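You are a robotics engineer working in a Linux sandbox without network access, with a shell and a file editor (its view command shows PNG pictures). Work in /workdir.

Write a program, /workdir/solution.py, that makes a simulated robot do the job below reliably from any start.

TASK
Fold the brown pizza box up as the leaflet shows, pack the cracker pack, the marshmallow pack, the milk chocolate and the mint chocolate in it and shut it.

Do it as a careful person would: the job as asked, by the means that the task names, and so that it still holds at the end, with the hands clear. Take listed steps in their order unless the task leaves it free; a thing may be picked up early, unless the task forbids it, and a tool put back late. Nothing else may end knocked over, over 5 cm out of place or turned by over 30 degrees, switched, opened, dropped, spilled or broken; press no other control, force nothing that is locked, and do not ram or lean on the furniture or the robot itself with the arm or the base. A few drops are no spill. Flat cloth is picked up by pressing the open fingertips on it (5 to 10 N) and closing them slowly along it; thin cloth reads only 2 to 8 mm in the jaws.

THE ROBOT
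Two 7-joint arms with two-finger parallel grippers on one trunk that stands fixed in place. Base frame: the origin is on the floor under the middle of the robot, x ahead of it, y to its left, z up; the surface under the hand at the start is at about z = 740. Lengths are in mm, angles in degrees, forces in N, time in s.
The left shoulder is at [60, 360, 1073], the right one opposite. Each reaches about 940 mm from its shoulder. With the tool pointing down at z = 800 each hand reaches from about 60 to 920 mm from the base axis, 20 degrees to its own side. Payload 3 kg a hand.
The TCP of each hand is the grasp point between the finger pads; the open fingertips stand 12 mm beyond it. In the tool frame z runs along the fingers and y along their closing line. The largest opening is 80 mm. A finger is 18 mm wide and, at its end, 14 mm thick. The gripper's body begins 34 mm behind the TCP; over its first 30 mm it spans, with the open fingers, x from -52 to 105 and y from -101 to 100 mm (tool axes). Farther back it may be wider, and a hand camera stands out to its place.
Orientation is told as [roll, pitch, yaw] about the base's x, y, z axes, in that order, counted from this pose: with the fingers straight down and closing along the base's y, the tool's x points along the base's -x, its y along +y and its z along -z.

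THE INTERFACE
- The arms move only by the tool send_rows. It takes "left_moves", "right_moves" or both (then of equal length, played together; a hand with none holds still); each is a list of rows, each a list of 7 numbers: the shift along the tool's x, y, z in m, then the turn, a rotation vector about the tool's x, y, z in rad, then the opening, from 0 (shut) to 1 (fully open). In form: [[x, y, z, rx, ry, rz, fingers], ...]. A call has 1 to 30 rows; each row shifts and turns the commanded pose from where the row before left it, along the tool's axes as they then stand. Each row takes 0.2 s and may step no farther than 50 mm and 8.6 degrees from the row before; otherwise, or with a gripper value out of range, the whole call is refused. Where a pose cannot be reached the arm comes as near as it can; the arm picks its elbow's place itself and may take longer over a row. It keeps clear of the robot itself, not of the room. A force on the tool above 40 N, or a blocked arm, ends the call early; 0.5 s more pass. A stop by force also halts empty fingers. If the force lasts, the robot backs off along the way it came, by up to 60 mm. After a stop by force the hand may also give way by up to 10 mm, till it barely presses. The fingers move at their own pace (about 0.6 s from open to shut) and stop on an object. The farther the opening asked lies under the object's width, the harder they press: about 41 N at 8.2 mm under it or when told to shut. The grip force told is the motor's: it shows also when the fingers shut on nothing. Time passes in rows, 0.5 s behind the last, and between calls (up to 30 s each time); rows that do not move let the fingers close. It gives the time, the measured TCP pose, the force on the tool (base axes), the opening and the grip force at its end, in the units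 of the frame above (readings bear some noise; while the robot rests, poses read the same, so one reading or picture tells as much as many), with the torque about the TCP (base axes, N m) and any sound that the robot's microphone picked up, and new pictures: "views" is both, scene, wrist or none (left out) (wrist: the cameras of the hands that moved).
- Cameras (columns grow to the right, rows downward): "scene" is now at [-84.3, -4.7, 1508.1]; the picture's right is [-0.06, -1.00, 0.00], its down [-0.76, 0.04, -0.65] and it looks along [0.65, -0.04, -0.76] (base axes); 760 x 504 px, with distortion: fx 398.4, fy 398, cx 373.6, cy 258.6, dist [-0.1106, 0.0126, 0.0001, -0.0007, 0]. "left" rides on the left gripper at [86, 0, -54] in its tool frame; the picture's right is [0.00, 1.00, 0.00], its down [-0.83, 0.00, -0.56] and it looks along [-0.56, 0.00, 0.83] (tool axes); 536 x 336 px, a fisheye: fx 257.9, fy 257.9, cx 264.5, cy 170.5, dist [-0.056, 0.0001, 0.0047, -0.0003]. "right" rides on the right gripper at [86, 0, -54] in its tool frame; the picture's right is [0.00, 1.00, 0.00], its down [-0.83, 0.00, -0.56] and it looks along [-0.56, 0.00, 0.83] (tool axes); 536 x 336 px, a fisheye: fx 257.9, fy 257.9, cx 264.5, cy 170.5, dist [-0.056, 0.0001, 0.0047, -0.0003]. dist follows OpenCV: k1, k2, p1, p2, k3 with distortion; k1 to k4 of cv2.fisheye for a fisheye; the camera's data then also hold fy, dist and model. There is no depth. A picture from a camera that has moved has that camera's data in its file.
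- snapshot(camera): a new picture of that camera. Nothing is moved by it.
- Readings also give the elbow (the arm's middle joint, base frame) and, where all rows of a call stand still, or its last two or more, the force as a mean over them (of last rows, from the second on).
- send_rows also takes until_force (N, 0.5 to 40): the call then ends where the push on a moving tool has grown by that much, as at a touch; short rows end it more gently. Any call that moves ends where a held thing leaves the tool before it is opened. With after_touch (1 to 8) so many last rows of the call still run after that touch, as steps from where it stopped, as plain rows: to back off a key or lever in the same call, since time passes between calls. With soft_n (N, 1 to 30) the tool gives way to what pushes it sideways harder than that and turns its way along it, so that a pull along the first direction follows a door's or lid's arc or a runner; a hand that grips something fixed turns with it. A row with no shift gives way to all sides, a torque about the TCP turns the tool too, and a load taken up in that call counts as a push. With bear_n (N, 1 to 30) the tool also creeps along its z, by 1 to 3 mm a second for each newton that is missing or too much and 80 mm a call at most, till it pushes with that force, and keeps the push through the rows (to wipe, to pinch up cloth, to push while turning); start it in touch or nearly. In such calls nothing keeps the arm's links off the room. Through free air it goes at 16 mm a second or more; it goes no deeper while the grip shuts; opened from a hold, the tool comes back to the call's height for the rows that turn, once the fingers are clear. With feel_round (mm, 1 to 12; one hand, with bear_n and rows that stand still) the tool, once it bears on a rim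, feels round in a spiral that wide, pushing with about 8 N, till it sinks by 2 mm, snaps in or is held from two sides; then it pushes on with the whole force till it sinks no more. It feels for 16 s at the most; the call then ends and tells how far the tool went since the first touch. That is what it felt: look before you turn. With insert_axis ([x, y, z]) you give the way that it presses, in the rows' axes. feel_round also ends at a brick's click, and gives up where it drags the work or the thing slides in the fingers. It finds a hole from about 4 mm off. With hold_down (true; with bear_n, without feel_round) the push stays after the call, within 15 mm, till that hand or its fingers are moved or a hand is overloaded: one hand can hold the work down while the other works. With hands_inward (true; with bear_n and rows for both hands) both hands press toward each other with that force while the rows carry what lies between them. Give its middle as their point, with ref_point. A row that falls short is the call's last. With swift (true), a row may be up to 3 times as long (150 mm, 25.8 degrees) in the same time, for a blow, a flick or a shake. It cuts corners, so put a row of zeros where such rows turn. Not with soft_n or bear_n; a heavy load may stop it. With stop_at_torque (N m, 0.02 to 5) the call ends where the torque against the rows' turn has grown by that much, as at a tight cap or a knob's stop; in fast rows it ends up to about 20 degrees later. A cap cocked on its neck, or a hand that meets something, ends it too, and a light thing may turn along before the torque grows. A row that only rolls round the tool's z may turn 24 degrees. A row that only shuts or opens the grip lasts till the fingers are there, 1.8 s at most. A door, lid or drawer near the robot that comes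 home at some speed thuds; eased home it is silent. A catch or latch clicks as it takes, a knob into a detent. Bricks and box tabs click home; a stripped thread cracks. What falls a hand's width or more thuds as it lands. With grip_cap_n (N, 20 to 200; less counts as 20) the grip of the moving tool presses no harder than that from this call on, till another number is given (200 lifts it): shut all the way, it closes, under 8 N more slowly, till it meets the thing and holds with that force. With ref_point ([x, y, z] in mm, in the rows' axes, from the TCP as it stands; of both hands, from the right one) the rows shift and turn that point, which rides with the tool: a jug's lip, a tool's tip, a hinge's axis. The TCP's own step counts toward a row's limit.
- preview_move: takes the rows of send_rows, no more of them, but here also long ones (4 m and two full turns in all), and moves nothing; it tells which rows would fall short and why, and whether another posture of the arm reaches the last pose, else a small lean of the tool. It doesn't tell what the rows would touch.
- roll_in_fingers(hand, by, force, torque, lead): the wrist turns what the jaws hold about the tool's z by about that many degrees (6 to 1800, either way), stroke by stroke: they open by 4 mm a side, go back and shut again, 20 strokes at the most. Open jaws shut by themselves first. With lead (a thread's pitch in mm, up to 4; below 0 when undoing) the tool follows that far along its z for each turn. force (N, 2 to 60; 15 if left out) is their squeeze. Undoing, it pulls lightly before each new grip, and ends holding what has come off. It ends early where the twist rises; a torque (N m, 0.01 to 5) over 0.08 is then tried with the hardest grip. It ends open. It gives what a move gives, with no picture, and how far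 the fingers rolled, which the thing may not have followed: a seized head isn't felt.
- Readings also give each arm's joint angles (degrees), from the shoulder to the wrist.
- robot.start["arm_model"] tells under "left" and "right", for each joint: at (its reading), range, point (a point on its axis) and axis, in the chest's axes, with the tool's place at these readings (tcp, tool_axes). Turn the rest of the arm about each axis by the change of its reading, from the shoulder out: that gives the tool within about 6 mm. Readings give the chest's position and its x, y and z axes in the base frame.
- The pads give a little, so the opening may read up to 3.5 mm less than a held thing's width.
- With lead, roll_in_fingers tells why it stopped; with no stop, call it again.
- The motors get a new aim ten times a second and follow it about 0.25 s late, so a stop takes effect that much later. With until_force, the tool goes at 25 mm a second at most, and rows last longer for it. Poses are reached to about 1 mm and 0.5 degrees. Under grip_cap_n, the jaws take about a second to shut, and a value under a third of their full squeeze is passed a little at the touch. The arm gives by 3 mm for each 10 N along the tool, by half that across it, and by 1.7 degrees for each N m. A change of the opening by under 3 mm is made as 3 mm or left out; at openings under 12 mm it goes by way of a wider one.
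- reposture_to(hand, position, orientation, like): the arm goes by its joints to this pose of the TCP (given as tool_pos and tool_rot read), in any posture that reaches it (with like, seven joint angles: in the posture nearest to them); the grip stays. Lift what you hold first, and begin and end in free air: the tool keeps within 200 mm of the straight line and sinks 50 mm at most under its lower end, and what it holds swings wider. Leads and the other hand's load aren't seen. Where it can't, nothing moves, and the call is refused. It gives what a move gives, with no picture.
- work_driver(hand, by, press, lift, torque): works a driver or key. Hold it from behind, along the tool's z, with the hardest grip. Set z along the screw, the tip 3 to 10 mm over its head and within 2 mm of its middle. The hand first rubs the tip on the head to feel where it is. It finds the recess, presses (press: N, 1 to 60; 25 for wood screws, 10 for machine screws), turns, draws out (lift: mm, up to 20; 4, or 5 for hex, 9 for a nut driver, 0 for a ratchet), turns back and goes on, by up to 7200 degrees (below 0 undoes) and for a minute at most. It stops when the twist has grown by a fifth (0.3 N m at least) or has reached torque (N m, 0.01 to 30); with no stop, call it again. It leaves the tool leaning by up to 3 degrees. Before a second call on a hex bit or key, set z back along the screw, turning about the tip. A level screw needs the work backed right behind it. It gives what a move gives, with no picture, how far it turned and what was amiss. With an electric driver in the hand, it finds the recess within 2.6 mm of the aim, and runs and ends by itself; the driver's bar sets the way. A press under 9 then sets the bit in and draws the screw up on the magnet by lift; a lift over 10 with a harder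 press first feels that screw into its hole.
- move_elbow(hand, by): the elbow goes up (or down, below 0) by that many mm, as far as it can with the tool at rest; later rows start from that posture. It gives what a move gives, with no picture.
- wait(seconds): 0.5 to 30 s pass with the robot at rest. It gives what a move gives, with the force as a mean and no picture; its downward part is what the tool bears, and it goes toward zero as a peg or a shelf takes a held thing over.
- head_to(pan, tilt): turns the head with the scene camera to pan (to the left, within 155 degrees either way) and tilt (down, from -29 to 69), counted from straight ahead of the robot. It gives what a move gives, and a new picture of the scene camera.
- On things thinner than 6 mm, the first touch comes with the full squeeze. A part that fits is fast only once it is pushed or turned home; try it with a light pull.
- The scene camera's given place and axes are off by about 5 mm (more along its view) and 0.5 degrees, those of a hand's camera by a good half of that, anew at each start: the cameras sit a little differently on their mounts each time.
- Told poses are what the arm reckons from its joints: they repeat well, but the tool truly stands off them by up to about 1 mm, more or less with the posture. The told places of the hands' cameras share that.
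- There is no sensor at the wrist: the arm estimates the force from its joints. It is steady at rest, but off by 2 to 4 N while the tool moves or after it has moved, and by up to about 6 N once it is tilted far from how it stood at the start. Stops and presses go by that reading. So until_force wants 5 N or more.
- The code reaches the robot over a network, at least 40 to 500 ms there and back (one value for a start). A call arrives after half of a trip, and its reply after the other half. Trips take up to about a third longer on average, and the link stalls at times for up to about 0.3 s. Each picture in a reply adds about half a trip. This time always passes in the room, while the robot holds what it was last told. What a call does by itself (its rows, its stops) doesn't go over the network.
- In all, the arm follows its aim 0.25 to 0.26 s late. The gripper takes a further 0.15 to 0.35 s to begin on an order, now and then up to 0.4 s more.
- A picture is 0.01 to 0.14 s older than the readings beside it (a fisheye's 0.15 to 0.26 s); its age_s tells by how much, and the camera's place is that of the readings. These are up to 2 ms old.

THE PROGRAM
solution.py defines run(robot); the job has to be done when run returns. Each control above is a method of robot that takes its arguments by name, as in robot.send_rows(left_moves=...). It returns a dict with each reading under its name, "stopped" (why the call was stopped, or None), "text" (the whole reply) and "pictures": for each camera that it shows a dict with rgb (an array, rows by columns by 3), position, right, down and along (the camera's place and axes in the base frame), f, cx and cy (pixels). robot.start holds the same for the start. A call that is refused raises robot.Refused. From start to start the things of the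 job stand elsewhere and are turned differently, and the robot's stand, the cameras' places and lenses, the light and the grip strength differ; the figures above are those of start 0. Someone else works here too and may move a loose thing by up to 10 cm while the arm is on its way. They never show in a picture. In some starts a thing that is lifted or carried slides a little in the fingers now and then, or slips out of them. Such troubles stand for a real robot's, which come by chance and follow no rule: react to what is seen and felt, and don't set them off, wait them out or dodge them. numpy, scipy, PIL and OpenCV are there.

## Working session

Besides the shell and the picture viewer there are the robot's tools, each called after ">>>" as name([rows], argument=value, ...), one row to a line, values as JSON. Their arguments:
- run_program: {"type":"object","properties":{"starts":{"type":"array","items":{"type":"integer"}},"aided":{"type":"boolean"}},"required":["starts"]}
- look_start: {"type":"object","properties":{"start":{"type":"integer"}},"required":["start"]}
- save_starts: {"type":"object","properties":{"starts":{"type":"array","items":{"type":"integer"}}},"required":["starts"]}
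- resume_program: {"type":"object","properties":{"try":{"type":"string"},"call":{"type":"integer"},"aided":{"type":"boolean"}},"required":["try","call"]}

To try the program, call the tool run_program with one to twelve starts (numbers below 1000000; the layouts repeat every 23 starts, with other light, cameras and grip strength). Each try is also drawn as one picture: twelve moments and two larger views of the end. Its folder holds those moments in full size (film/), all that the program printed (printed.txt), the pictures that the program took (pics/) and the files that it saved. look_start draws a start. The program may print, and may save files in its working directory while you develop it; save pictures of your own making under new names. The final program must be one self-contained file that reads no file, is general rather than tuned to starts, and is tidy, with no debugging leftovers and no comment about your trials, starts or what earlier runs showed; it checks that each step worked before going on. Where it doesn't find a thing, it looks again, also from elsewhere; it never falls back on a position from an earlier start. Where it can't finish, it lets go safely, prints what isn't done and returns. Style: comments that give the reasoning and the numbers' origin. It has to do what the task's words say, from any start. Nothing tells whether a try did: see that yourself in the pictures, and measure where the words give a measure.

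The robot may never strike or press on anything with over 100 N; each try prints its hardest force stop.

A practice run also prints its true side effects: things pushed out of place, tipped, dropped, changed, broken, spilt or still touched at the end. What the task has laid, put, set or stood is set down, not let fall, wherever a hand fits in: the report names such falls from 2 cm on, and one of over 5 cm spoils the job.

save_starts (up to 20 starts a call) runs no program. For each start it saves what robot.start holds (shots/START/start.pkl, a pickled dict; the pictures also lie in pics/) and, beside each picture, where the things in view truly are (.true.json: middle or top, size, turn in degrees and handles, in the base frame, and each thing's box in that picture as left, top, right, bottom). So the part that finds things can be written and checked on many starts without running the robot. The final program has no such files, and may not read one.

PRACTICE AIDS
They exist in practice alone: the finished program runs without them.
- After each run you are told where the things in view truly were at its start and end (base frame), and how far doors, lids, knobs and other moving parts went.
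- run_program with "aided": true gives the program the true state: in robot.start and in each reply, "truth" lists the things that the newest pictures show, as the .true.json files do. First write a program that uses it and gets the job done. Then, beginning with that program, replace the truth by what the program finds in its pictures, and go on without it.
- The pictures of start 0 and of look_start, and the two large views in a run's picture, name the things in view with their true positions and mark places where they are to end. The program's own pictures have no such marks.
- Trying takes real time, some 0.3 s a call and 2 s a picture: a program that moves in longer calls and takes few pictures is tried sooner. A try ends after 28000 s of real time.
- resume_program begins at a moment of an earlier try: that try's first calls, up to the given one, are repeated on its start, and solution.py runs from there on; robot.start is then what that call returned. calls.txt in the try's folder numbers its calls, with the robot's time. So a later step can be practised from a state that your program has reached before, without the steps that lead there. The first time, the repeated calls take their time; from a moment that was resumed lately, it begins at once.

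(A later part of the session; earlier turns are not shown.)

```bash
cd /workdir && sed -n 280,378p dev/p4.py; cat dev/p0.py dev/p2.py
```

```text
            if not to_move:
                return
            name = min(to_move, key=to_move.get)
            if to_move[name] == math.inf:       # hemmed in: its nearest neighbour has to go first
                name = min(set(self.packs) - {name}, key=lambda other: apart(self.packs[other], self.packs[name], 0))
            self.shift(name, room)
        raise Trouble('no room was found for the packs')

    def carry(self, goal):
        """Holds the flat blank between two fingertips on its side edges and brings it to the goal."""
        grips, _ = edge_grips(self.box)

        def at(hand, out, up):
            return raised(grips[hand]._replace(p=grips[hand].p + SIDE[hand] * out * X), up + level[hand])

        level = dict.fromkeys(HANDS, 0)
        self.go_together(HANDS, at, (6.5, 60))
        level = self.feel_table({hand: at(hand, 6.5, 0) for hand in HANDS})
        self.go_together(HANDS, at, (6.5, 0.7), step=2)
        # 2.5 mm into each edge gives about 7 N: enough to lift it, a third of what buckles the sides.
        self.go_together(HANDS, at, (-2.5, 0.7), step=1.5)
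        self.go_together(HANDS, at, (-2.5, 5.7), step=2)
        self.arms.move({hand: [frame.pose(at(hand, -2.5, 5.7)) for frame in between_frames(self.box, goal, 16)[1:]]
                        for hand in HANDS})
        self.box = goal
        self.go_together(HANDS, at, (-2.5, 1), step=2)
        self.go_together(HANDS, at, (6.5, 1), step=3)

    def set_out(self):
        """Clears the packs away and lays the blank square in front of the robot, its front end over the edge."""
        for _ in range(5):
            self.clear_packs()
            planned = self.box
            self.look()
            if apart(self.box, planned) < 15:
                if apart(self.box, self.places[0], 100) < 9:
                    return
                self.carry(self.places[0])
                self.look()
                if apart(self.box, self.places[0], 100) < 9:
                    return
        raise Trouble('the blank did not come to its place')

    # ---- Folding ----

    def raise_rims(self, outward, middle, hinge, width, peak, hold):
        """Folds up rims that lie flat on the table, where no finger gets under them: fingertips push on their
        free edges till the creases buckle, follow the edges up, then push the rims over to peak degrees.  A crease
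        springs back to about 0.57 of that.  outward: for each hand the way from middle to its crease."""
        pair, edge = len(outward) == 2, hinge + width

        def at(hand, x, z, lean=-6):
            return corner_at(middle + x * outward[hand] + (z + level[hand]) * Z, outward[hand], lean, 1 if pair else -1)

        def go(*points, **options):
            self.go_together(outward, at, *points, **options)

        def push():
            return np.mean([self.arms.force(hand) @ self.box.axes @ way for hand, way in outward.items()])

        def squeeze(x, z, wanted):
            # A pair of arms yields 1 mm each to at most 3.5 N; one arm against the other's grip 1 mm to 1.8 N.
            for _ in range(5):
                force = push() - idle
                if force > wanted - 2:
                    return x, force
                x -= (wanted - force) / (3.5 if pair else 1.8)
                if x < edge - (15 if pair else 26):
                    break
                go((x, z), step=0.8)
            if push() - idle < wanted - 7:
                raise Trouble('the fingers missed the edge')
            return x, push() - idle

        def on_rim(angle, along):
            return hinge + along * cos(angle) + HALF * sin(angle), HALF + along * sin(angle) - HALF * cos(angle)

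        level = dict.fromkeys(outward, 0)
        go((edge + 4.5, 60))
        level = self.feel_table({hand: at(hand, edge + 4.5, 0) for hand in outward})
        go((edge + 3.5, 0.5), step=1.5)
        idle = push()
        x, _ = squeeze(edge + 0.5, 0.5, 9)
        go((x, 8), step=1.5)
        x, force = squeeze(x, 8, 24)                # the creases give at about 19 N
        first = math.degrees(math.asin(7.4 / width))
        stiffness = force / (hinge + width * cos(first) - x)

        def on_arc(angle):
            """Aims so far past the edge that the arms' give leaves a push along the rim, which keeps the finger
            from slipping, and one across it, which bends the crease."""
            along, across = np.interp(angle, (first, 30), (force, 17)), np.interp(angle, (first, 20), (force * sin(first), 4.5))
            return (hinge + width * cos(angle) - (along * cos(angle) + across * sin(angle)) / stiffness,
                    0.6 + width * sin(angle) - (along * sin(angle) - across * cos(angle)) / 3.3)

        def behind(angle):
            """Up to the upright the finger's side pushes the rim's edge; beyond it, its corner pushes the face."""
            if angle < 90:
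                return (*on_rim(angle, width) - vec(0, 11.5), 0)
"""Folds a flat pizza box blank, packs four packs into it and shuts it.

Lengths are in mm, angles in degrees, forces in N.  The "box frame" has its origin on the table under
the middle of the box's floor, x to the box's right, y toward the lid and z up.
"""
import functools
import itertools
import math
import re
from collections import namedtuple

import cv2
import numpy as np
from scipy.optimize import least_squares
from scipy.spatial.transform import Rotation

X, Y, Z = np.eye(3)
HANDS = ('left', 'right')
SIDE = {'left': -1, 'right': 1}     # sign of the box's x on which each hand works
TABLE_Z = 740
Pose = namedtuple('Pose', 'p R opening')        # of a hand: its TCP, its axes and its jaws


class Trouble(Exception):
    """A step did not come out as it should."""


def vec(*values):
    return np.array(values, float)


def unit(v):
    return v / np.linalg.norm(v, axis=-1, keepdims=True)


def sin(deg):
    return np.sin(np.radians(deg))


def cos(deg):
    return np.cos(np.radians(deg))


def turn(axis, deg):
    return Rotation.from_rotvec(axis * math.radians(deg)).as_matrix()


def wrap(deg, period=360):
    return (deg + period / 2) % period - period / 2


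class Frame:
    """An upright frame on the table: its origin and the direction of its x axis."""

    def __init__(self, x, y, z, yaw):
        self.origin, self.yaw, self.axes = vec(x, y, z), yaw, turn(Z, yaw)

    def out(self, points):
        return self.origin + np.asarray(points, float) @ self.axes.T

    def into(self, points):
        return (np.asarray(points, float) - self.origin) @ self.axes

    def pose(self, pose):
        return Pose(self.out(pose.p), self.axes @ pose.R, pose.opening)

    def moved(self, dx, dy, dyaw):
        return Frame(*self.out((dx, dy, 0)), self.yaw + dyaw)

    def toward(self, other, share):
        return Frame(*self.origin + share * (other.origin - self.origin), self.yaw + share * wrap(other.yaw - self.yaw))



# ---------------------------------------------------------------------------------------------------
# The arms
# ---------------------------------------------------------------------------------------------------
TIP = 12                            # the fingertips stand this far beyond the TCP
FINGER_X, FINGER_Y = 9, 14          # half a finger's width, and its thickness at the tip
DOWN = np.diag([-1.0, 1.0, -1.0])   # the tool's axes at the orientation [0, 0, 0]
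SHOULDER = {hand: vec(60, -360 * k, 1073) for hand, k in SIDE.items()}
# From the arm model: upper arm and forearm span 719 mm, the wrist's middle lies 210 mm behind the TCP and
# 88 mm beside the tool's axis, and joint 7 turns from -209 to 119.
STRETCH = 705


class Slip(Trouble):
    """What the jaws held has left them."""


def hand_at(tip, along, camera, opening=0):
    """The pose with the middle of the fingertips at tip, the fingers along a direction and the camera to a side."""
    z = unit(along)
    x = unit(camera - z * (z @ camera))
    return Pose(np.asarray(tip, float) - TIP * z, np.array([x, np.cross(z, x), z]).T, opening)


def corner_at(point, outward, lean=0, camera=1):
    """Shut fingers whose lower edge is at the point, ready to push against outward.  The hand leans outward by
    lean; its camera is on the outer side (1) or the inner one (-1)."""
    across = outward * cos(lean) - Z * sin(lean)
    return hand_at(point + FINGER_X * across, -Z * cos(lean) - outward * sin(lean), camera * across)


def raised(pose, up):
    return pose._replace(p=pose.p + up * Z)


def drawn_back(pose, distance):
    return pose._replace(p=pose.p - distance * pose.R[:, 2])


def reach_of(hand, pose):
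    """How far the arm has to span for the pose (p may be many points), and about where its joint 7 then stands."""
    x, y, z = np.moveaxis((SHOULDER[hand] - pose.p) @ pose.R, -1, 0)
    twist = wrap(45 - SIDE[hand] * np.degrees(np.arctan2(y, x)), 360) - 45
    beyond, radius = twist - np.clip(twist, -203, 113), np.hypot(x, y)
    return np.sqrt((z + 210) ** 2 + radius ** 2 + 88 ** 2 - 2 * 88 * radius * cos(beyond)), twist


class Arms:
    """Moves the hands through poses in the base frame.  Keeps the commanded poses, from which rows count."""

    def __init__(self, robot):
        self.robot, self.reply, self.carrying = robot, robot.start, False
        self.aim = {hand: self.measured(hand) for hand in HANDS}

    def measured(self, hand):
        R = Rotation.from_euler('xyz', self.reply[hand + '_tool_rot'], degrees=True).as_matrix() @ DOWN
        return Pose(vec(*self.reply[hand + '_tool_pos']), R, self.opening(hand))

    def opening(self, hand):
        return self.reply[hand + '_opening']

    def force(self, hand):
        return vec(*self.reply[hand + '_contact_force'])

    def wait(self, seconds):
        self.reply = self.robot.wait(seconds=seconds)

    def take_measured(self, hand):
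        self.aim[hand] = self.measured(hand)._replace(opening=self.aim[hand].opening)

    def reposture(self, hand, pose, elbow_out=True):
        """Goes to a pose in free air, in a set posture: rows alone let the posture drift.  With the elbows out
        and low, both hands can work close together.  Says whether the robot could do it."""
        span, twist = reach_of(hand, pose)
        x, y, _ = pose.p - SHOULDER[hand]
        bearing, elbow = SIDE[hand] * math.degrees(math.atan2(y, x)), min(250 - span / 4, 150)
        like = ([bearing - 80, 35, 88, elbow, -42, 55, twist + 30] if elbow_out else
                [bearing, span / 4 - 112, 0, elbow, 0, 50, twist])
        rpy = Rotation.from_matrix(pose.R @ DOWN).as_euler('xyz', degrees=True)
        try:
            self.reply = self.robot.reposture_to(hand=hand, position=pose.p.tolist(), orientation=rpy.tolist(),
                                                 like=[float(angle) for angle in like])
        except self.robot.Refused:
            return False
        self.take_measured(hand)
        return not self.reply['stopped']

    def track(self, paths, step=40, rows=1):
        """Cuts straight moves through the poses into rows of at most step mm and 8 degrees, alike for both hands."""
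        tracks, last = {hand: [] for hand in paths}, self.aim
        for poses in zip(*paths.values()):
            goals = dict(zip(paths, poses))
            shifts = {h: goal.p - last[h].p for h, goal in goals.items()}
            turns = {h: Rotation.from_matrix(last[h].R.T @ goal.R) for h, goal in goals.items()}
            n = math.ceil(max(rows, *(np.linalg.norm(s) / step for s in shifts.values()),
                              *(math.degrees(t.magnitude()) / 8 for t in turns.values())) - 1e-6)
            for h, goal in goals.items():
                tracks[h] += [Pose(last[h].p + shifts[h] * k / n,
                                   last[h].R @ Rotation.from_rotvec(turns[h].as_rotvec() * k / n).as_matrix(),
                                   goal.opening) for k in range(1, n + 1)]
            last = goals
        return tracks

    def send(self, tracks, **options):
        """One call.  Gives the number of the row in which it was stopped, or 0."""
        for hand, track in tracks.items():
            options[hand + '_moves'] = [
                [*(a.R.T @ (b.p - a.p) / 1000).tolist(), *Rotation.from_matrix(a.R.T @ b.R).as_rotvec().tolist(),
                 float(np.clip(b.opening / 80, 0, 1))] for a, b in zip([self.aim[hand]] + track, track)]
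        self.reply = self.robot.send_rows(**options)
        self.aim.update({hand: track[-1] for hand, track in tracks.items()})
        stopped = self.reply['stopped']
        for hand in HANDS:
            if stopped or hand + ' hand out of reach' in self.reply['text']:
                self.take_measured(hand)
        # Card that snaps over between the jaws stops the robot in the same way, but is no loss.
        if stopped and 'held thing' in stopped and self.carrying:
            raise Slip(stopped)
        row = re.search(r'row (\d+)', stopped or '')
        return int(row[1]) if row else int(bool(stopped))

    def move(self, paths, step=40, rows=1, **options):
        """Moves the hands through their lists of poses.  A brief peak of force stops the robot and makes both
        hands give way; they then rejoin their paths a little before that row.  A third stop is a real obstacle."""
        tracks, stops = self.track(paths, step, rows), 0
        goals = {hand: track[-1] for hand, track in tracks.items()}
        while any(tracks.values()):
            before = dict(self.aim)
            row = self.send({hand: track[:30] for hand, track in tracks.items()}, **options)
            if row:
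                stops += 1
                if stops == 3:
                    raise Trouble(self.reply['stopped'])
                length = len(max(tracks.values(), key=len))
                tracks = {h: ([before[h]] + tracks.get(h, [before[h]] * length))[max(row - 3, 0):] for h in HANDS}
                rejoin = self.track({hand: track[:1] for hand, track in tracks.items()}, step=6)
                tracks = {hand: rejoin[hand] + track[1:] for hand, track in tracks.items()}
            else:
                rest = {hand: track[30:] for hand, track in tracks.items()}
                tracks = self.track(rest, 45)
        if any(np.linalg.norm(self.aim[hand].p - goal.p) > 1 for hand, goal in goals.items()):
            self.send({hand: track[:30] for hand, track in self.track({h: [g] for h, g in goals.items()}, step).items()})
            if any(np.linalg.norm(self.aim[hand].p - goal.p) > 8 for hand, goal in goals.items()):
                raise Trouble('a pose is out of reach')

    def lower(self, hand, pose, force):
        """Goes to the pose unless it meets this force on the way.  Says whether it got there."""
        return not self.send(self.track({hand: [pose]}, step=5), until_force=force)
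```

```bash
cd /workdir && cat dev/hook.py dev/x2.py dev/mk.sh; for s in 0 6 1; do echo "== $s"; awk '/>> fold_wings/,/>> fold_flap/' runs/047_start$s/log.txt | cut -c1-230; done
```

```text
# ===== development hooks (not part of the final program) =====
import pickle as _pk, time as _tm
_log = open('log.txt', 'w')
def _w(*a, show=False):
    print(*a, file=_log, flush=True)
    if show: print(*a)
def _r(v, d=0): return np.round(np.array(v, float), d).tolist() if d else np.round(np.array(v, float)).astype(int).tolist()
_NM = {'front wall': 'front', 'wall top': 'top', 'inner wall': 'inner', 'back wall': 'back', 'lid flap': 'flap'}
class _Spy:
    def __init__(s, robot):
        s.r, s.start, s.Refused, s.n, s.t, s.truth, s.pic = robot, robot.start, robot.Refused, 0, 0, {}, 0
    def __getattr__(s, name):
        def call(**k):
            s.n += 1
            try: r = getattr(s.r, name)(**k)
            except s.Refused as e:
                _w(s.n, name, 'REFUSED', str(e)[:200], show=True); raise
            s.t = r.get('time_s', s.t)
            for t in r.get('truth') or []: s.truth[t['name']] = dict(t, at=s.n)
            if name == 'snapshot': _w(s.n, 'snapshot', k['camera']); return r
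            what = ''.join(h[0].upper() + str(len(k[h + '_moves'])) for h in HANDS if h + '_moves' in k) or name + ' ' + k.get('hand', '')
            notes = [l for l in r['text'].split('\n') if 'heard' in l or 'out of reach' in l]
            j = _job[0]; loc = (lambda p: j.box.into(p)) if j and j.box else (lambda p: p); rot = (lambda f: f @ j.box.axes) if j and j.box else (lambda f: f)
            _w(s.n, f't{s.t:.0f}', what, *[f"| {_r(loc(vec(*r[h + '_tool_pos'])))} F{_r(rot(vec(*r[h + '_contact_force'])))} o{r[h + '_opening']:.1f}" for h in HANDS],
               *([_r(r[k['hand'] + '_joint angles'])] if 'hand' in k else []), (r['stopped'] or '')[:75], *[l[-90:] for l in notes],
               *[f'LIM{h[0]}{i + 1}={q:.0f}' for h in HANDS for i, (q, (lo, hi)) in enumerate(zip(r[h + '_joint angles'], s.start['arm_model'][h]['range'])) if min(q - lo, hi - q) < 8])
            if name == 'send_rows' and set(_stack) & set(_TRACE):
                s.n += 1
                for t in s.r.snapshot(camera=_TRACE[(set(_stack) & set(_TRACE)).pop()]).get('truth') or []: s.truth[t['name']] = dict(t, at=s.n)
                b = s.truth.get('brown pizza box')
                _w('        true', {''.join(w[0] for w in k.split()): v for k, v in _true_state(s)[1].items()}, b and (_r(loc(vec(*b['centre']))), b.get('tilt')))
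            if (r['stopped'] and 'until_force' not in k) or any('reach' in l for l in notes): print(s.n, _stack[-1:], (r['stopped'] or '')[:60], *[l[-75:] for l in notes])
            return r
        return call
_job, _stack, _looks, _TRACE = [None], [], [], {}
def _true_state(spy):
    T = {k: t for k, t in spy.truth.items() if t['at'] >= spy.n - 1}
    ang = {k[16:]: round(t['now']) for k, t in T.items() if k.startswith('brown pizza box ') and 'now' in t and abs(t['now']) > 2}
    return T, ang
def _wrap(name):
    f = getattr(Job, name)
    def g(self, *a, **k):
        _job[0] = self; _stack.append(name); spy = self.robot; c0 = _tm.process_time()
        _w('  ' * len(_stack) + '>>', name, *[x for x in a if isinstance(x, (str, dict)) and len(str(x)) < 40])
        try: return f(self, *a, **k)
        except Exception as e:
            _w('   !!', name, repr(e)[:150]); raise
        finally:
            _stack.pop()
            if name in ('locate', 'survey'):
                T, ang = _true_state(spy); b = T.get('brown pizza box') or spy.truth.get('brown pizza box')
                e = b and self.box and _r([*self.box.into(vec(*b['centre']))[:2], wrap(b['yaw'] - self.box.yaw)], 1)
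                _w(spy.n, f't{spy.t:.0f}', _stack[:1], 'box', self.box and _r([*self.box.origin[:2], self.box.yaw]), 'err', e, 'share', round(getattr(self, 'share', 0), 2), 'true', ang, 'est', {k: round(v) for k, v in self.folds.items()})
                _looks.append(dict(n=spy.n, step=list(_stack), box=self.box and (*self.box.origin, self.box.yaw), folds=dict(self.folds), mounts=dict(self.mounts), card=self.card, truth=T,
                                   table=self.table and (*self.table.origin, self.table.yaw), packs={k: (*f.origin, f.yaw) for k, f in self.packs.items()},
                                   pics=[(v.name, v.picture) for v in self.views]))
                _pk.dump(_looks, open('looks.pkl', 'wb'))
            if name in ('see_packs', 'find_packs'):
                for p, fr in self.packs.items():
                    t = spy.truth.get(p)
                    if t and t['at'] == spy.n: _w('      ', p, _r([*fr.origin[:2], fr.yaw]), 'err', _r([*fr.into(vec(*t['centre']))[:2], wrap(t['yaw'] - fr.yaw, 180)], 1), 'z', t['centre'][2])
            if not _stack: print(name, spy.n, f't{spy.t:.0f}', end='; ')
    setattr(Job, name, g)
for _n, _f in list(vars(Job).items()):
    if callable(_f) and _n not in '__init__ go go_together rise fly view blocks_beside blocks_now blocks_later grasp_for lies_handy spot_for check_pinch work_room stand_aside'.split(): _wrap(_n)
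_run = run
def run(robot):
    _run(_Spy(robot))
_TRACE.update(roll_in='left')
#!/bin/sh
# mk.sh [extra files]: builds solution.py
cd /workdir/dev && cat p0.py p1.py p1b.py p2.py p3.py p4.py "$@" > ../solution.py && python3 -c "import ast;ast.parse(open('../solution.py').read())" && wc -l ../solution.py
== 0
  >> fold_wings
    >> raise_rims
202 t346 L7R7 | [-126, 227, 74] F[0, 0, 1] o0.0 | [127, 226, 73] F[1, 1, 0] o0.0 
      >> feel_table
203 t347 L3R3 | [-126, 227, 17] F[0, 1, 2] o0.0 | [126, 227, 17] F[2, 0, 0] o0.0 
204 t349 L9R9 | [-126, 227, 13] F[0, 0, 5] o0.0 | [126, 227, 13] F[3, -2, 5] o0.0 
205 t350 L2R2 | [-125, 227, 13] F[0, 1, 2] o0.0 | [125, 227, 13] F[1, 0, 0] o0.0 
206 t352 L7R7 | [-122, 228, 14] F[-6, 2, 3] o0.0 | [123, 227, 13] F[6, 0, 0] o0.0 
207 t353 L2R2 | [-122, 228, 14] F[-8, 2, 3] o0.0 | [123, 227, 13] F[9, 0, 1] o0.0 
208 t354 L5R5 | [-122, 228, 20] F[-9, 1, 0] o0.0 | [122, 228, 21] F[9, 0, -1] o0.0 
209 t356 L6R6 | [-122, 229, 20] F[-17, 0, -1] o0.0 | [122, 229, 20] F[18, -1, -1] o0.0 
210 t358 L3R3 | [-122, 230, 19] F[-19, 1, -2] o0.0 | [122, 228, 20] F[21, -1, -1] o0.0 
211 t358 L2R2 | [-122, 230, 19] F[-21, 1, -1] o0.0 | [122, 229, 20] F[23, -1, 0] o0.0 
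212 t359 L2R2 | [-121, 230, 19] F[-22, 1, 0] o0.0 | [122, 229, 20] F[24, -1, 0] o0.0 
213 t360 L1R1 | [-121, 230, 19] F[-22, 1, 0] o0.0 | [121, 229, 20] F[25, -1, -1] o0.0 
214 t365 L20R20 | [-103, 230, 48] F[-11, 1, 11] o0.0 | [102, 229, 46] F[9, 3, 4] o0.0 
215 t366 L6R6 | [-123, 228, 26] F[0, 2, 2] o0.0 | [122, 228, 26] F[2, 0, 0] o0.0 
216 t368 L2R2 | [-128, 227, 29] F[-1, 2, -1] o0.0 | [128, 227, 29] F[2, -1, -2] o0.0 
217 t369 L3R3 | [-126, 227, 16] F[-1, 2, 1] o0.0 | [126, 228, 16] F[2, -1, 0] o0.0 
218 t370 L3R3 | [-118, 227, 22] F[-1, 2, 0] o0.0 | [117, 227, 22] F[2, -1, -1] o0.0 
219 t377 L30 | [-58, 228, 28] F[1, 1, 0] o0.0 | [118, 227, 22] F[2, -1, -2] o0.0 
220 t378 L2 | [-56, 227, 24] F[-2, 1, 1] o0.0 | [118, 227, 22] F[2, -1, -2] o0.0 
221 t381 wait  | [-56, 227, 24] F[-2, 0, 1] o0.0 | [118, 227, 22] F[2, -1, -2] o0.0 
222 t384 L9 | [-82, 227, 43] F[0, 0, 1] o0.0 | [118, 227, 22] F[1, -1, -2] o0.0 
223 t385 L6 | [-83, 227, 21] F[1, 1, 1] o0.0 | [118, 227, 22] F[1, -1, -1] o0.0 
224 t392 R30 | [-84, 227, 21] F[1, 2, 1] o0.0 | [59, 228, 28] F[2, -2, -3] o0.0 
225 t393 R2 | [-83, 227, 21] F[1, 2, 1] o0.0 | [56, 226, 24] F[2, -2, -3] o0.0 
226 t396 wait  | [-83, 227, 21] F[1, 2, 1] o0.0 | [56, 227, 24] F[2, -2, -3] o0.0 
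227 t399 R9 | [-83, 227, 21] F[2, 2, 1] o0.0 | [82, 227, 43] F[2, -1, -2] o0.0 
228 t401 R6 | [-84, 227, 21] F[2, 1, 1] o0.0 | [84, 228, 22] F[3, -1, 0] o0.0 
229 t403 L7R7 | [-101, 228, 22] F[2, 1, 0] o0.0 | [102, 227, 21] F[-2, -1, 0] o0.0 
230 t404 L3R3 | [-102, 227, 102] F[1, 2, 1] o0.0 | [103, 227, 102] F[1, -1, -2] o0.0 
    >> look
231 t405 L1R1 | [-102, 228, 120] F[-1, 1, 1] o0.0 | [102, 227, 120] F[1, 1, -2] o0.0 
232 t407 L6R6 | [-129, 41, 232] F[0, -1, 0] o0.0 | [129, 40, 232] F[0, 0, -2] o0.0 
233 t408 reposture_to left | [-130, 41, 232] F[-2, -1, 0] o0.0 | [129, 40, 232] F[0, -1, -2] o0.0 [-56, 30, 90, 132, -38, 55, -32] 
234 t408 reposture_to right | [-130, 40, 232] F[-2, 0, -1] o0.0 | [130, 40, 232] F[0, -1, -1] o0.0 [-71, 34, 98, 137, -41, 56, -35] 
235 snapshot left
236 snapshot right
      >> locate
236 t408 ['fold_wings'] box [449, -29, -90] err [-0.1, 0.3, -0.1] share 0.56 true {'right back ear': 84, 'left back ear': 87, 'right side': 89, 'left side': 89, 'right front ear': 90, 'wall top': 82, 'inner wall': 97, 'front wall'
  >> fold_flap
== 6
  >> fold_wings
    >> raise_rims
206 t433 L7R7 | [-128, 227, 73] F[1, -1, -1] o0.0 | [126, 226, 72] F[-1, 0, -1] o0.0 
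      >> feel_table
207 t435 L3R3 | [-128, 227, 17] F[0, 0, -1] o0.0 | [127, 226, 16] F[0, -1, 1] o0.0 
208 t438 L9R9 | [-128, 227, 13] F[0, 0, 2] o0.0 | [126, 227, 13] F[1, -3, 5] o0.0 
209 t439 L2R2 | [-126, 226, 13] F[0, 0, 0] o0.0 | [125, 227, 13] F[1, -1, 0] o0.0 
210 t441 L7R7 | [-123, 227, 13] F[-4, 0, 0] o0.0 | [121, 227, 13] F[5, 0, 0] o0.0 
211 t443 L2R2 | [-122, 227, 13] F[-6, 0, 0] o0.0 | [121, 227, 13] F[7, 0, 0] o0.0 
212 t444 L2R2 | [-122, 228, 13] F[-8, 0, 1] o0.0 | [121, 227, 13] F[9, 0, 1] o0.0 
213 t446 L5R5 | [-122, 227, 20] F[-6, 0, -2] o0.0 | [122, 227, 20] F[7, -1, -2] o0.0 
214 t448 L7R7 | [-122, 228, 19] F[-16, 0, -2] o0.0 | [121, 228, 19] F[16, -1, -1] o0.0 
215 t450 L3R3 | [-122, 229, 19] F[-21, -1, -2] o0.0 | [121, 228, 19] F[20, 0, -1] o0.0 
216 t451 L2R2 | [-122, 229, 19] F[-22, 0, -2] o0.0 | [121, 228, 20] F[23, -1, -1] o0.0 
217 t456 L20R20 | [-105, 229, 47] F[-13, -2, 10] o0.0 | [104, 228, 47] F[12, -2, 9] o0.0 
218 t458 L6R6 | [-124, 227, 26] F[2, -1, 0] o0.0 | [123, 226, 26] F[0, 0, 0] o0.0 
219 t459 L2R2 | [-130, 227, 29] F[2, -1, -2] o0.0 | [128, 227, 28] F[0, -1, 0] o0.0 
220 t461 L3R3 | [-128, 227, 16] F[1, 1, 1] o0.0 | [126, 226, 16] F[0, -1, 0] o0.0 
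221 t462 L3R3 | [-120, 227, 21] F[-2, 0, -2] o0.0 | [119, 227, 21] F[0, -1, -1] o0.0 
222 t469 L30 | [-61, 228, 30] F[-4, 0, 2] o0.0 | [120, 227, 21] F[3, -1, 0] o0.0 
223 t470 L2 | [-58, 228, 26] F[-2, -1, 2] o0.0 | [120, 227, 21] F[3, -1, 0] o0.0 
224 t474 wait  | [-58, 228, 26] F[-2, -1, 2] o0.0 | [120, 227, 21] F[3, -1, 0] o0.0 
225 t477 L9 | [-84, 227, 43] F[0, -1, -1] o0.0 | [118, 226, 21] F[0, -1, -1] o0.0 
226 t479 L6 | [-86, 227, 21] F[-2, 0, 2] o0.0 | [118, 227, 21] F[0, -1, -1] o0.0 
227 t486 R30 | [-87, 228, 22] F[-4, 1, 2] o0.0 | [61, 227, 28] F[7, -1, 0] o0.0 
228 t487 R2 | [-87, 228, 22] F[-4, -1, 3] o0.0 | [59, 227, 23] F[5, 0, 0] o0.0 
229 t491 wait  | [-86, 228, 22] F[-4, -1, 2] o0.0 | [59, 227, 23] F[5, 0, 0] o0.0 
230 t494 R9 | [-86, 228, 21] F[-1, 0, 2] o0.0 | [83, 227, 42] F[1, -2, 0] o0.0 
231 t496 R6 | [-86, 227, 21] F[-1, -1, 1] o0.0 | [84, 226, 20] F[1, -2, -2] o0.0 
232 t498 L7R7 | [-103, 226, 21] F[3, 0, 3] o0.0 | [102, 226, 20] F[1, 0, 0] o0.0 
233 t500 L3R3 | [-104, 227, 102] F[2, -1, 0] o0.0 | [102, 227, 102] F[2, -1, -1] o0.0 
    >> look
234 t501 L1R1 | [-104, 227, 119] F[0, -1, 0] o0.0 | [102, 227, 120] F[1, -1, -2] o0.0 
235 t504 L6R6 | [-130, 40, 233] F[2, 0, -2] o0.0 | [129, 40, 232] F[1, -1, -1] o0.0 
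236 t505 reposture_to left | [-130, 41, 232] F[2, -1, -2] o0.0 | [130, 40, 232] F[1, -1, -1] o0.0 [-56, 31, 90, 132, -38, 55, -29] 
237 t506 reposture_to right | [-130, 41, 232] F[3, -1, -1] o0.0 | [130, 40, 231] F[1, -1, -2] o0.0 [-70, 34, 96, 136, -41, 56, -38] 
238 snapshot left
239 snapshot right
      >> locate
239 t506 ['fold_wings'] box [454, -1, -86] err [-0.8, 0.2, 0.0] share 0.65 true {'left back ear': 87, 'right back ear': 85, 'left side': 89, 'right side': 89, 'front wall': 89, 'left front ear': 90, 'right front ear': 90, 'wall to
  >> fold_flap
== 1
  >> fold_wings
    >> raise_rims
207 t426 L7R7 | [-126, 227, 73] F[1, -1, 0] o0.0 | [128, 227, 72] F[0, 2, -2] o0.0 
      >> feel_table
208 t427 L3R3 | [-125, 227, 17] F[1, -2, 1] o0.0 | [127, 227, 16] F[0, 2, -1] o0.0 
209 t430 L9R9 | [-124, 227, 13] F[-1, -2, 4] o0.0 | [128, 227, 12] F[0, 1, 5] o0.0 
210 t431 L2R2 | [-123, 227, 13] F[0, -1, 1] o0.0 | [126, 227, 12] F[0, 2, 1] o0.0 
211 t434 L7R7 | [-120, 228, 13] F[-6, 0, 2] o0.0 | [123, 227, 12] F[6, 2, 0] o0.0 
212 t435 L2R2 | [-120, 228, 13] F[-8, -1, 2] o0.0 | [123, 227, 12] F[8, 2, 0] o0.0 
213 t437 L5R5 | [-120, 228, 20] F[-6, -1, 1] o0.0 | [123, 227, 19] F[7, 3, -3] o0.0 
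214 t439 L7R7 | [-120, 229, 19] F[-14, -1, 0] o0.0 | [124, 228, 19] F[17, 2, 0] o0.0 
215 t441 L4R4 | [-120, 230, 20] F[-18, -1, -1] o0.0 | [123, 228, 19] F[20, 3, -1] o0.0 
216 t442 L2R2 | [-119, 230, 20] F[-20, -2, -1] o0.0 | [123, 228, 18] F[22, 3, 0] o0.0 
217 t443 L2R2 | [-119, 231, 19] F[-23, -1, -1] o0.0 | [124, 228, 19] F[23, 1, -1] o0.0 
218 t448 L20R20 | [-102, 230, 47] F[-11, -1, 9] o0.0 | [107, 228, 46] F[14, 1, 8] o0.0 
219 t450 L6R6 | [-121, 227, 26] F[0, -1, 0] o0.0 | [124, 227, 25] F[0, 4, 0] o0.0 
220 t452 L2R2 | [-127, 227, 28] F[-1, -1, 0] o0.0 | [130, 227, 27] F[-2, 4, -1] o0.0 
221 t453 L3R3 | [-125, 227, 16] F[0, -1, 0] o0.0 | [127, 226, 15] F[1, 3, 1] o0.0 
222 t454 L3R3 | [-117, 227, 21] F[-2, -1, 0] o0.0 | [121, 227, 20] F[3, 3, -3] o0.0 
223 t461 L30 | [-59, 228, 29] F[-4, -2, 3] o0.0 | [121, 227, 21] F[5, 2, -2] o0.0 
224 t463 L2 | [-56, 228, 25] F[-4, -1, 4] o0.0 | [121, 227, 21] F[5, 2, -2] o0.0 
225 t467 wait  | [-56, 228, 25] F[-4, -1, 4] o0.0 | [121, 227, 21] F[5, 2, -2] o0.0 
226 t469 L9 | [-81, 227, 43] F[0, -2, 0] o0.0 | [119, 226, 20] F[2, 3, -1] o0.0 
227 t471 L6 | [-84, 227, 20] F[-2, -1, 1] o0.0 | [120, 227, 20] F[3, 3, 1] o0.0 
228 t478 R30 | [-85, 228, 21] F[-4, -1, 2] o0.0 | [62, 228, 28] F[5, 3, 0] o0.0 
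229 t480 R2 | [-85, 228, 21] F[-4, 0, 2] o0.0 | [59, 228, 24] F[5, 3, 3] o0.0 
230 t484 wait  | [-85, 228, 21] F[-4, 0, 2] o0.0 | [59, 228, 24] F[4, 3, 3] o0.0 
231 t486 R9 | [-83, 227, 21] F[-1, 0, 1] o0.0 | [84, 227, 42] F[0, 1, -2] o0.0 
232 t489 R6 | [-83, 227, 21] F[0, -1, 1] o0.0 | [86, 227, 19] F[1, 0, -2] o0.0 
233 t491 L7R7 | [-101, 227, 20] F[1, -1, 0] o0.0 | [104, 227, 19] F[-1, 3, -1] o0.0 
234 t492 L3R3 | [-102, 227, 102] F[0, -1, 0] o0.0 | [104, 227, 101] F[-2, 1, -2] o0.0 
    >> look
235 t493 L1R1 | [-102, 227, 120] F[1, 0, 0] o0.0 | [104, 227, 119] F[0, 2, -4] o0.0 
236 t496 L6R6 | [-129, 40, 232] F[1, -1, 0] o0.0 | [129, 40, 232] F[0, 2, -3] o0.0 
237 t498 reposture_to left | [-130, 40, 232] F[1, -2, 1] o0.0 | [129, 41, 232] F[-1, 1, -2] o0.0 [-31, 35, 73, 115, -40, 60, -27] 
238 t500 reposture_to right | [-130, 40, 232] F[1, -1, 1] o0.0 | [130, 40, 232] F[1, 3, -2] o0.0 [-74, 30, 91, 132, -37, 55, -51] 
239 snapshot left
240 snapshot right
      >> locate
240 t500 ['fold_wings'] box [504, -108, -88] err [-1.1, 0.1, -0.2] share 0.74 true {'right back ear': 85, 'right side': 89, 'left back ear': 88, 'left side': 89, 'right front ear': 90, 'front wall': 89, 'left front ear': 90, 'inne
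  >> fold_flap
```

```bash
cd /workdir && for s in 0 6 1; do grep "fold_wings'\] box" runs/047_start$s/log.txt; grep "fold_front'\] box" runs/047_start$s/log.txt; done; ls runs/047_start0 runs/047_start0/film; tail -25 runs/047_start0/printed.txt | cut -c1-250; sed -n 195,240p runs/047_start0/calls.txt | cut -c1-150 | head -12
```

```text
236 t408 ['fold_wings'] box [449, -29, -90] err [-0.1, 0.3, -0.1] share 0.56 true {'right back ear': 84, 'left back ear': 87, 'right side': 89, 'left side': 89, 'right front ear': 90, 'wall top': 82, 'inner wall': 97, 'front wall': 90, 'left front ear': 90} est {'left side': 89, 'right side': 89, 'left front ear': 90, 'right back ear': 86, 'left back ear': 86, 'right front ear': 90, 'front': 90, 'top': 86, 'inner': 94, 'left wing': 88, 'right wing': 88}
201 t343 ['fold_front'] box [451, -31, -90] err [0.2, 0.2, 0.5] share 0.8 true {'right back ear': 84, 'left back ear': 87, 'right side': 89, 'left side': 89, 'right front ear': 90, 'wall top': 82, 'inner wall': 97, 'front wall': 90, 'left front ear': 90} est {'left side': 89, 'right side': 89, 'left front ear': 90, 'right back ear': 86, 'left back ear': 86, 'right front ear': 90, 'front': 90, 'top': 86, 'inner': 94}
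239 t506 ['fold_wings'] box [454, -1, -86] err [-0.8, 0.2, 0.0] share 0.65 true {'left back ear': 87, 'right back ear': 85, 'left side': 89, 'right side': 89, 'front wall': 89, 'left front ear': 90, 'right front ear': 90, 'wall top': 87, 'inner wall': 92} est {'left side': 89, 'right side': 89, 'left front ear': 90, 'right back ear': 86, 'left back ear': 86, 'right front ear': 90, 'front': 90, 'top': 86, 'inner': 94, 'left wing': 88, 'right wing': 88}
205 t430 ['fold_front'] box [454, -35, -88] err [-0.2, 0.5, -0.5] share 0.81 true {'left back ear': 87, 'right back ear': 85, 'left side': 89, 'right side': 89, 'front wall': 89, 'left front ear': 90, 'right front ear': 90, 'wall top': 87, 'inner wall': 92} est {'left side': 89, 'right side': 89, 'left front ear': 90, 'right back ear': 86, 'left back ear': 86, 'right front ear': 90, 'front': 90, 'top': 86, 'inner': 94}
240 t500 ['fold_wings'] box [504, -108, -88] err [-1.1, 0.1, -0.2] share 0.74 true {'right back ear': 85, 'right side': 89, 'left back ear': 88, 'left side': 89, 'right front ear': 90, 'front wall': 89, 'left front ear': 90, 'inner wall': 93, 'wall top': 86} est {'left side': 89, 'right side': 89, 'left front ear': 90, 'right back ear': 86, 'left back ear': 86, 'right front ear': 90, 'front': 90, 'top': 86, 'inner': 94, 'left wing': 88, 'right wing': 88}
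206 t422 ['fold_front'] box [502, -107, -88] err [-0.4, -0.2, -0.2] share 0.77 true {'right back ear': 85, 'right side': 89, 'left back ear': 88, 'left side': 89, 'right front ear': 90, 'front wall': 89, 'left front ear': 90, 'inner wall': 93, 'wall top': 86} est {'left side': 89, 'right side': 89, 'left front ear': 90, 'right back ear': 86, 'left back ear': 86, 'right front ear': 90, 'front': 90, 'top': 86, 'inner': 94}
runs/047_start0:
calls.txt
film
film.png
log.txt
looks.pkl
pics
printed.txt
solution.py

runs/047_start0/film:
00_0s.png
01_19s.png
02_58s.png
03_82s.png
04_108s.png
05_142s.png
06_208s.png
07_260s.png
08_322s.png
09_403s.png
10_555s.png
11_649s.png
survey 13 t19; set_out 76 t124; fold_sides 106 t195; fold_ears 134 t251; 175 ['roll_in'] stopped in row 2 (right hand): the force on the tool passed 
fold_front 201 t343; fold_wings 236 t408; fold_flap 270 t466; pack 331 t569; shut 365 t639; Stopped: the box is not to be seen.  Not done: shutting the lid.
let_go 367 t643; 
195 337.9 s send_rows
196 338.7 s send_rows
197 340.6 s send_rows
198 341.7 s reposture_to
199 343.2 s reposture_to
200 343.2 s snapshot
201 343.4 s snapshot
202 345.5 s send_rows
203 346.7 s send_rows
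204 349.1 s send_rows
205 350.0 s send_rows
206 352.0 s send_rows
```

```bash
cd /workdir && cat dev/p1.py
```

```text
# ---------------------------------------------------------------------------------------------------
# The blank.  All figures were measured on rectified pictures of it.  The card is 3 mm thick and folds
# about its middle plane.
# ---------------------------------------------------------------------------------------------------
HALF = 1.5
FLOOR_X, FLOOR_Y, WALL = 79, 84, 47.5
TIP_Y = -184                        # free edge of the inner wall, between its two tabs
BACK, LID, LID_X, RIM = 49, 159, 74.5, 40     # back wall, lid length and half width, wings' and flap's width
LID_Y, FLAP_Y = FLOOR_Y + BACK, FLOOR_Y + BACK + LID


def both_sides(half):
    return half + [(-x, y) for x, y in half[::-1]]


def make_panels():
    """name: (kind of fold, parent, point on the crease, direction away from the parent, convex outline)"""
    panels = {
        'floor': (None, None, (0, 0), Y, both_sides([(79, -84), (79, 84)])),
        'front': ('front', 'floor', (0, -84), -Y, both_sides([(79.5, -131.5), (79.5, -84)])),
        'top': ('top', 'front', (0, -131.5), -Y, both_sides([(77, -138.5), (77, -131.5)])),
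        'inner': ('inner', 'top', (0, -138.5), -Y, both_sides([(75, TIP_Y), (75, -138.5)])),
        'back': ('back', 'floor', (0, 84), Y, both_sides([(79.5, 84), (79.5, LID_Y)])),
        'lid': ('lid', 'back', (0, LID_Y), Y, both_sides([(LID_X, LID_Y), (LID_X, FLAP_Y)])),
        'flap': ('flap', 'lid', (0, FLAP_Y), Y, both_sides([(69, FLAP_Y), (58, FLAP_Y + RIM)]))}
    wing = [(7, 0), (9, 10), (17, 20), (30, 31), (51, 40), (137, 40), (152, 0)]
    for hand, k in SIDE.items():
        def mirrored(outline):
            return [(k * x, y) for x, y in outline]
        side = hand + ' side'
        panels[side] = (side, 'floor', (k * 79, 0), k * X, mirrored([(79, -81), (126.5, -81), (126.5, 81), (79, 81)]))
        for end, e, y in ((' front ear', -1, -81), (' back ear', 1, 81)):
            panels[hand + end] = (hand + end, side, (0, y), e * Y, mirrored(
                [(82, y), (125, y), (125, e * 119 - 1), (116, e * 138.5 - 1), (82, e * 138.5 - 1)]))
        panels[hand + ' tab'] = (None, 'inner', (0, 0), Y, mirrored([(26, -187), (60, -187), (60, TIP_Y), (26, TIP_Y)]))
        panels[hand + ' wing'] = (hand + ' wing', 'lid', (k * LID_X, 0), k * X,
                                  mirrored([(LID_X + r, LID_Y + d) for d, r in wing]))
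    return panels


PANELS = make_panels()
# Creases show as dark lines while both their panels lie flat: (the outer panel, from, to).
CREASES = [('front', (-72, -84), (72, -84)), ('back', (-72, 84), (72, 84)), ('lid', (-68, LID_Y), (68, LID_Y)),
           ('flap', (-62, FLAP_Y), (62, FLAP_Y))]
CREASES += [(hand + part, (k * x, y0), (k * x, y1)) for hand, k in SIDE.items()
            for part, x, y0, y1 in ((' side', FLOOR_X, -72, 76), (' wing', LID_X, 150, 278))]


def fold_up(folds):
    """Where each panel's flat coordinates lie in the box frame, as (R, t), for these crease angles."""
    places = {}
    for name, (_, parent, point, away, _) in PANELS.items():
        R, t = places.get(parent, (np.eye(3), HALF * Z))
        Q, point = turn(np.cross(away, Z), folds.get(name, 0)), vec(*point, 0)
        places[name] = R @ Q, t + R @ (point - Q @ point)
    return places


def spaced(a, b, step=6):
    """Points along the line from a to b, clear of its ends, and its direction."""
    a, b = np.array(a, float), np.array(b, float)
    n = int(np.linalg.norm(b - a) / step)
    return [(a + (b - a) * (i + 1) / (n + 1), unit(b - a)) for i in range(n)]


def make_marks():
    """Sample points on both faces' edges of every panel, and on the creases."""
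    marks = []
    for index, panel in enumerate(PANELS.values()):
        outline = panel[4]
        for a, b in zip(outline, outline[1:] + outline[:1]):
            marks += [(index, p, d, False) for z in (-HALF, HALF) for p, d in spaced((*a, z), (*b, z))]
    for name, a, b in CREASES:
        marks += [(list(PANELS).index(name), p, d, True) for p, d in spaced((*a, HALF), (*b, HALF))]
    return [np.array(column) for column in zip(*marks)]


MARK_PANEL, MARK_POINT, MARK_ALONG, MARK_CREASE = make_marks()


def mark_places(places, which=slice(None), shift=0.0):
    R, t = (np.array(part)[MARK_PANEL[which]] for part in zip(*places.values()))
    return np.einsum('nij,nj->ni', R, MARK_POINT[which] + shift * MARK_ALONG[which]) + t


def shadow(eye, points, z=0.0):
    """Where the rays from the eye through the points meet the level z."""
    return eye + (points - eye) * ((z - eye[2]) / (points[..., 2:] - eye[2]))


def visible_marks(eye, places):
    """The marks to be seen from the eye (box frame).  Card that lies flat is bright and raised card is dark,
    so these are the rim of the flat card that is not hidden, and the creases in it.  Gives their numbers,
    their shadows on the table and their outward normals there."""
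    origin, scale = vec(-450, -450), 2
    lying, raised = (np.zeros((1050 * scale, 900 * scale), np.uint8) for _ in range(2))
    flat = np.array([R[2, 2] > cos(5) for R, _ in places.values()])
    for (R, t), panel, lies in zip(places.values(), PANELS.values(), flat):
        corners = np.array([(x, y, z) for x, y in panel[4] for z in (-HALF, HALF)]) @ R.T + t
        hull = cv2.convexHull(np.round((shadow(eye, corners)[:, :2] - origin) * scale * 16).astype(np.int32))
        cv2.fillConvexPoly(lying if lies else raised, hull, 1, shift=4)
    spots = shadow(eye, mark_places(places))
    normals = np.cross(unit(shadow(eye, mark_places(places, shift=1.0)) - spots + 1e-9 * X), Z)

    def bright(distance):
        u, v = np.round(((spots + distance * normals)[:, :2] - origin) * scale).astype(int).T
        u, v = u.clip(0, lying.shape[1] - 1), v.clip(0, lying.shape[0] - 1)
        return lying[v, u] > raised[v, u]

    normals[bright(3)] *= -1
    rim = bright(-4) & bright(-1.2) & ~(bright(0.8) | bright(3) | bright(6)) & ~MARK_CREASE
    crease = MARK_CREASE & flat[MARK_PANEL] & bright(-5) & bright(0) & bright(5)
    which = np.flatnonzero(rim | crease)
    return which, spots[which], normals[which]


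# ---------------------------------------------------------------------------------------------------
# Pictures
# ---------------------------------------------------------------------------------------------------
class View:
    """A picture with its camera.  mount corrects the told place: a shift (mm) and a turn (degrees)."""

    def __init__(self, name, picture, mount):
        self.name, self.picture = name, picture
        self.told_axes = Rotation.from_matrix(np.array([picture[k] for k in ('right', 'down', 'along')]).T).as_matrix()
        self.remount(mount)
        self.logs = np.log(cv2.GaussianBlur(np.asarray(picture['rgb'], np.float32), (0, 0), 0.7) + 4)
        r, g, b = np.moveaxis(self.logs, 2, 0)
        # Card is lighter and yellower than wood.  Green set against this mix of red and blue stays the
        # same in shade and under glare; its weight makes hue and lightness count about alike.
        self.card = g + 4 * (g - 0.65 * r - 0.35 * b)
        self.light = (r + g) / 2
        # The hands, the leaflet and glare are far less brown than wood and card: they count as unseen.
        brown = cv2.GaussianBlur(r - b, (0, 0), 1.2)
        self.card[brown < np.percentile(brown, 75) - 0.5] = math.nan

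    def remount(self, mount):
        self.eye = np.array(self.picture['position']) + self.told_axes @ mount[:3]
        self.axes = self.told_axes @ Rotation.from_rotvec(np.radians(mount[3:])).as_matrix()

    def project(self, points):
        x, y, z = np.moveaxis((points - self.eye) @ self.axes, -1, 0)
        c, k = self.picture, self.picture['dist']
        if c['model'] == 'fisheye':
            r = np.hypot(x, y) + 1e-9
            t = np.arctan2(r, z)
            s = t * np.polyval([k[3], k[2], k[1], k[0], 1], t * t) / r
            u, v, seen = x * s, y * s, t < 1.02      # the picture's round rim lies at about 1.05 rad
        else:
            a, b = x / np.maximum(z, 1), y / np.maximum(z, 1)
            r2 = a * a + b * b
            s = np.polyval([k[4], k[1], k[0], 1], r2)
            u = a * s + 2 * k[2] * a * b + k[3] * (r2 + 2 * a * a)
            v = b * s + k[2] * (r2 + 2 * b * b) + 2 * k[3] * a * b
            seen = r2 < 2
        return np.where(seen[..., None], np.stack([c['f'] * u + c['cx'], c['fy'] * v + c['cy']], -1), -9.0)

    def sample(self, image, points):
        """The image's values at a 2-D array of points; NaN outside the picture."""
        uv = self.project(points).astype(np.float32)
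        if not uv.size:
            return np.zeros(uv.shape[:2])
        return cv2.remap(image, uv[..., 0], uv[..., 1], cv2.INTER_LINEAR, borderValue=(math.nan,) * 4)


def grid(frame, xs, ys, z=0.0):
    x, y = np.meshgrid(xs, ys)
    return frame.out(np.stack([x, y, np.full(x.shape, float(z))], -1))


def slopes(image, blur, soft):
    """The image's gradient, scaled so that any edge well above soft counts about 1."""
    image = cv2.GaussianBlur(image, (0, 0), blur)
    g = np.nan_to_num(np.stack(np.gradient(image)[::-1], -1))
    return (g / (np.linalg.norm(g, axis=-1, keepdims=True) + soft)).astype(np.float32)


def search_box(views, frame, folds, reach, turns):
    """The frame within reach of the given one at which the box's outline best follows the edges in the views."""
    cell, radius = 3, 130                       # mm per cell; cells to the farthest point of the outline
    span = np.arange(-radius - reach // cell, radius + reach // cell + 1) * cell
    maps = [slopes(v.sample(v.card, grid(frame, span, span)), 1.2, 0.04) for v in views]
    outlines = [visible_marks(frame.into(v.eye), fold_up(folds)) for v in views]
    best = -1, frame
    for angle in turns:
        score = 0
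        for edges, (which, spots, normals) in zip(maps, outlines):
            keep, R = ~MARK_CREASE[which], turn(Z, angle)
            u, v = (np.round(spots[keep] @ R.T / cell).astype(int)[:, :2] + radius).clip(0, 2 * radius).T
            pattern = np.zeros((2 * radius + 1, 2 * radius + 1, 2), np.float32)
            pattern[v, u] = -(normals[keep] @ R.T)[:, :2] / keep.sum()
            score = score + cv2.matchTemplate(edges, pattern, cv2.TM_CCORR) / len(views)
        row, column = np.unravel_index(score.argmax(), score.shape)
        if score.max() > best[0]:
            best = score.max(), frame.moved(span[column + radius], span[row + radius], angle)
    return best[1]


def find_edges(view, frame, folds, reach):
    """Looks across each visible mark, up to reach mm either way, for the card's edge or the crease's line."""
    which, spots, normals = visible_marks(frame.into(view.eye), fold_up(folds))
    step, arm = 0.5, 5                          # an edge is compared 2.5 mm to either side, a line 4 mm
    offsets = np.arange(-reach - 8 * step, reach + 8.5 * step, step)
    across = spots[:, None] + offsets[None, :, None] * normals[:, None]
    strips = [frame.out(across + side * np.cross(normals, Z)[:, None]) for side in (-2, 0, 2)]
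    card, light = (np.mean([view.sample(image, s) for s in strips], 0) for image in (view.card, view.light))
    n = len(offsets)

    def at(profile, shift):
        return profile[:, 8 + shift:n - 8 + shift]

    edge = sum(at(card, -k) - at(card, k) for k in range(1, arm + 1)) / arm
    line = (at(light, -8) + at(light, 8)) / 2 - (at(light, -2) + at(light, 0) + at(light, 2)) / 3
    # Scaled by the least contrast that stands out from the grain of wood and card.
    strength = np.where(MARK_CREASE[which, None], line / 0.025, edge / 0.15)
    inside = np.isfinite(strength).all(1)
    strength = np.nan_to_num(strength)
    peak = strength.argmax(1).clip(1, strength.shape[1] - 2)
    a, b, c = (strength[np.arange(len(peak)), peak + k] for k in (-1, 0, 1))
    found = inside & (b > 1) & (b >= a) & (b >= c)
    offset = offsets[8 + peak] + step * (a - c) / (2 * (a - 2 * b + c) - 1e-9)
    # The card's cut face is darker than its top, so a lower edge shows 0.5 mm too far in, an upper one too far out.
    offset -= np.where(MARK_CREASE[which], 0, MARK_POINT[which, 2] / 3)
    points = frame.out(spots + offset[:, None] * normals)[found]
    normals = normals[found] @ frame.axes.T
    pixels = np.linalg.norm(view.project(points + normals) - view.project(points), axis=1)
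    return dict(which=which[found], rays=(points - view.eye) @ view.axes, normals=normals,
                weight=pixels.clip(0, 1.2), expected=which[inside])


def fit_box(views, frame, folds, free=(), mounts=None, reach=7):
    """Fits the box's place, the crease angles named in free and, if given, the cameras' mounts to the views.
    Gives the frame, the folds, and for each panel how many marks were met and how many were in view."""
    folds, names = dict(folds), list(mounts or ())
    mount_error = vec(3, 3, 3, 0.3, 0.3, 0.3)       # of a hand's camera, by the robot's data sheet

    def unpack(p):
        for i, name in enumerate(names):
            mounts[name] = p[3 + len(free) + 6 * i:][:6].copy()
        for view in views:
            if view.name in names:
                view.remount(mounts[view.name])
        return frame.moved(*p[:3]), {**folds, **dict(zip(free, p[3:]))}

    def misses(p):
        place, angles = unpack(p)
        places, z = fold_up(angles), frame.origin[2]
        return [e['weight'] * np.sum(e['normals'] * (shadow(v.eye, place.out(mark_places(places, e['which'])), z)
                                                     - shadow(v.eye, v.eye + e['rays'] @ v.axes.T, z)), 1)
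                for v, e in zip(views, edges)]

    def residuals(p):
        # The weak pull toward the last values keeps what the views do not show from running off.
        return np.concatenate(misses(p) + [0.02 * (p - start)] + [mounts[n] / mount_error for n in names])

    for width in (reach, reach / 2 + 1, 3, 2.5):
        edges = [find_edges(view, frame, folds, width) for view in views]
        start = np.concatenate([np.zeros(3), [folds.get(n, 0) for n in free]] + [mounts[n] for n in names])
        p = least_squares(residuals, start, loss='cauchy', f_scale=width / 5, x_scale='jac', max_nfev=10).x
        met = np.concatenate([e['which'][abs(miss) < 1.2] for e, miss in zip(edges, misses(p))])
        frame, folds = unpack(p)
    counts = [np.bincount(MARK_PANEL[marks], minlength=len(PANELS))
              for marks in (met, np.concatenate([e['expected'] for e in edges]))]
    return frame, folds, dict(zip(PANELS, zip(*counts)))


def share_met(counts, names=PANELS):
    met, expected = np.sum([counts[name] for name in names], 0)
    return met / max(expected, 8)
```

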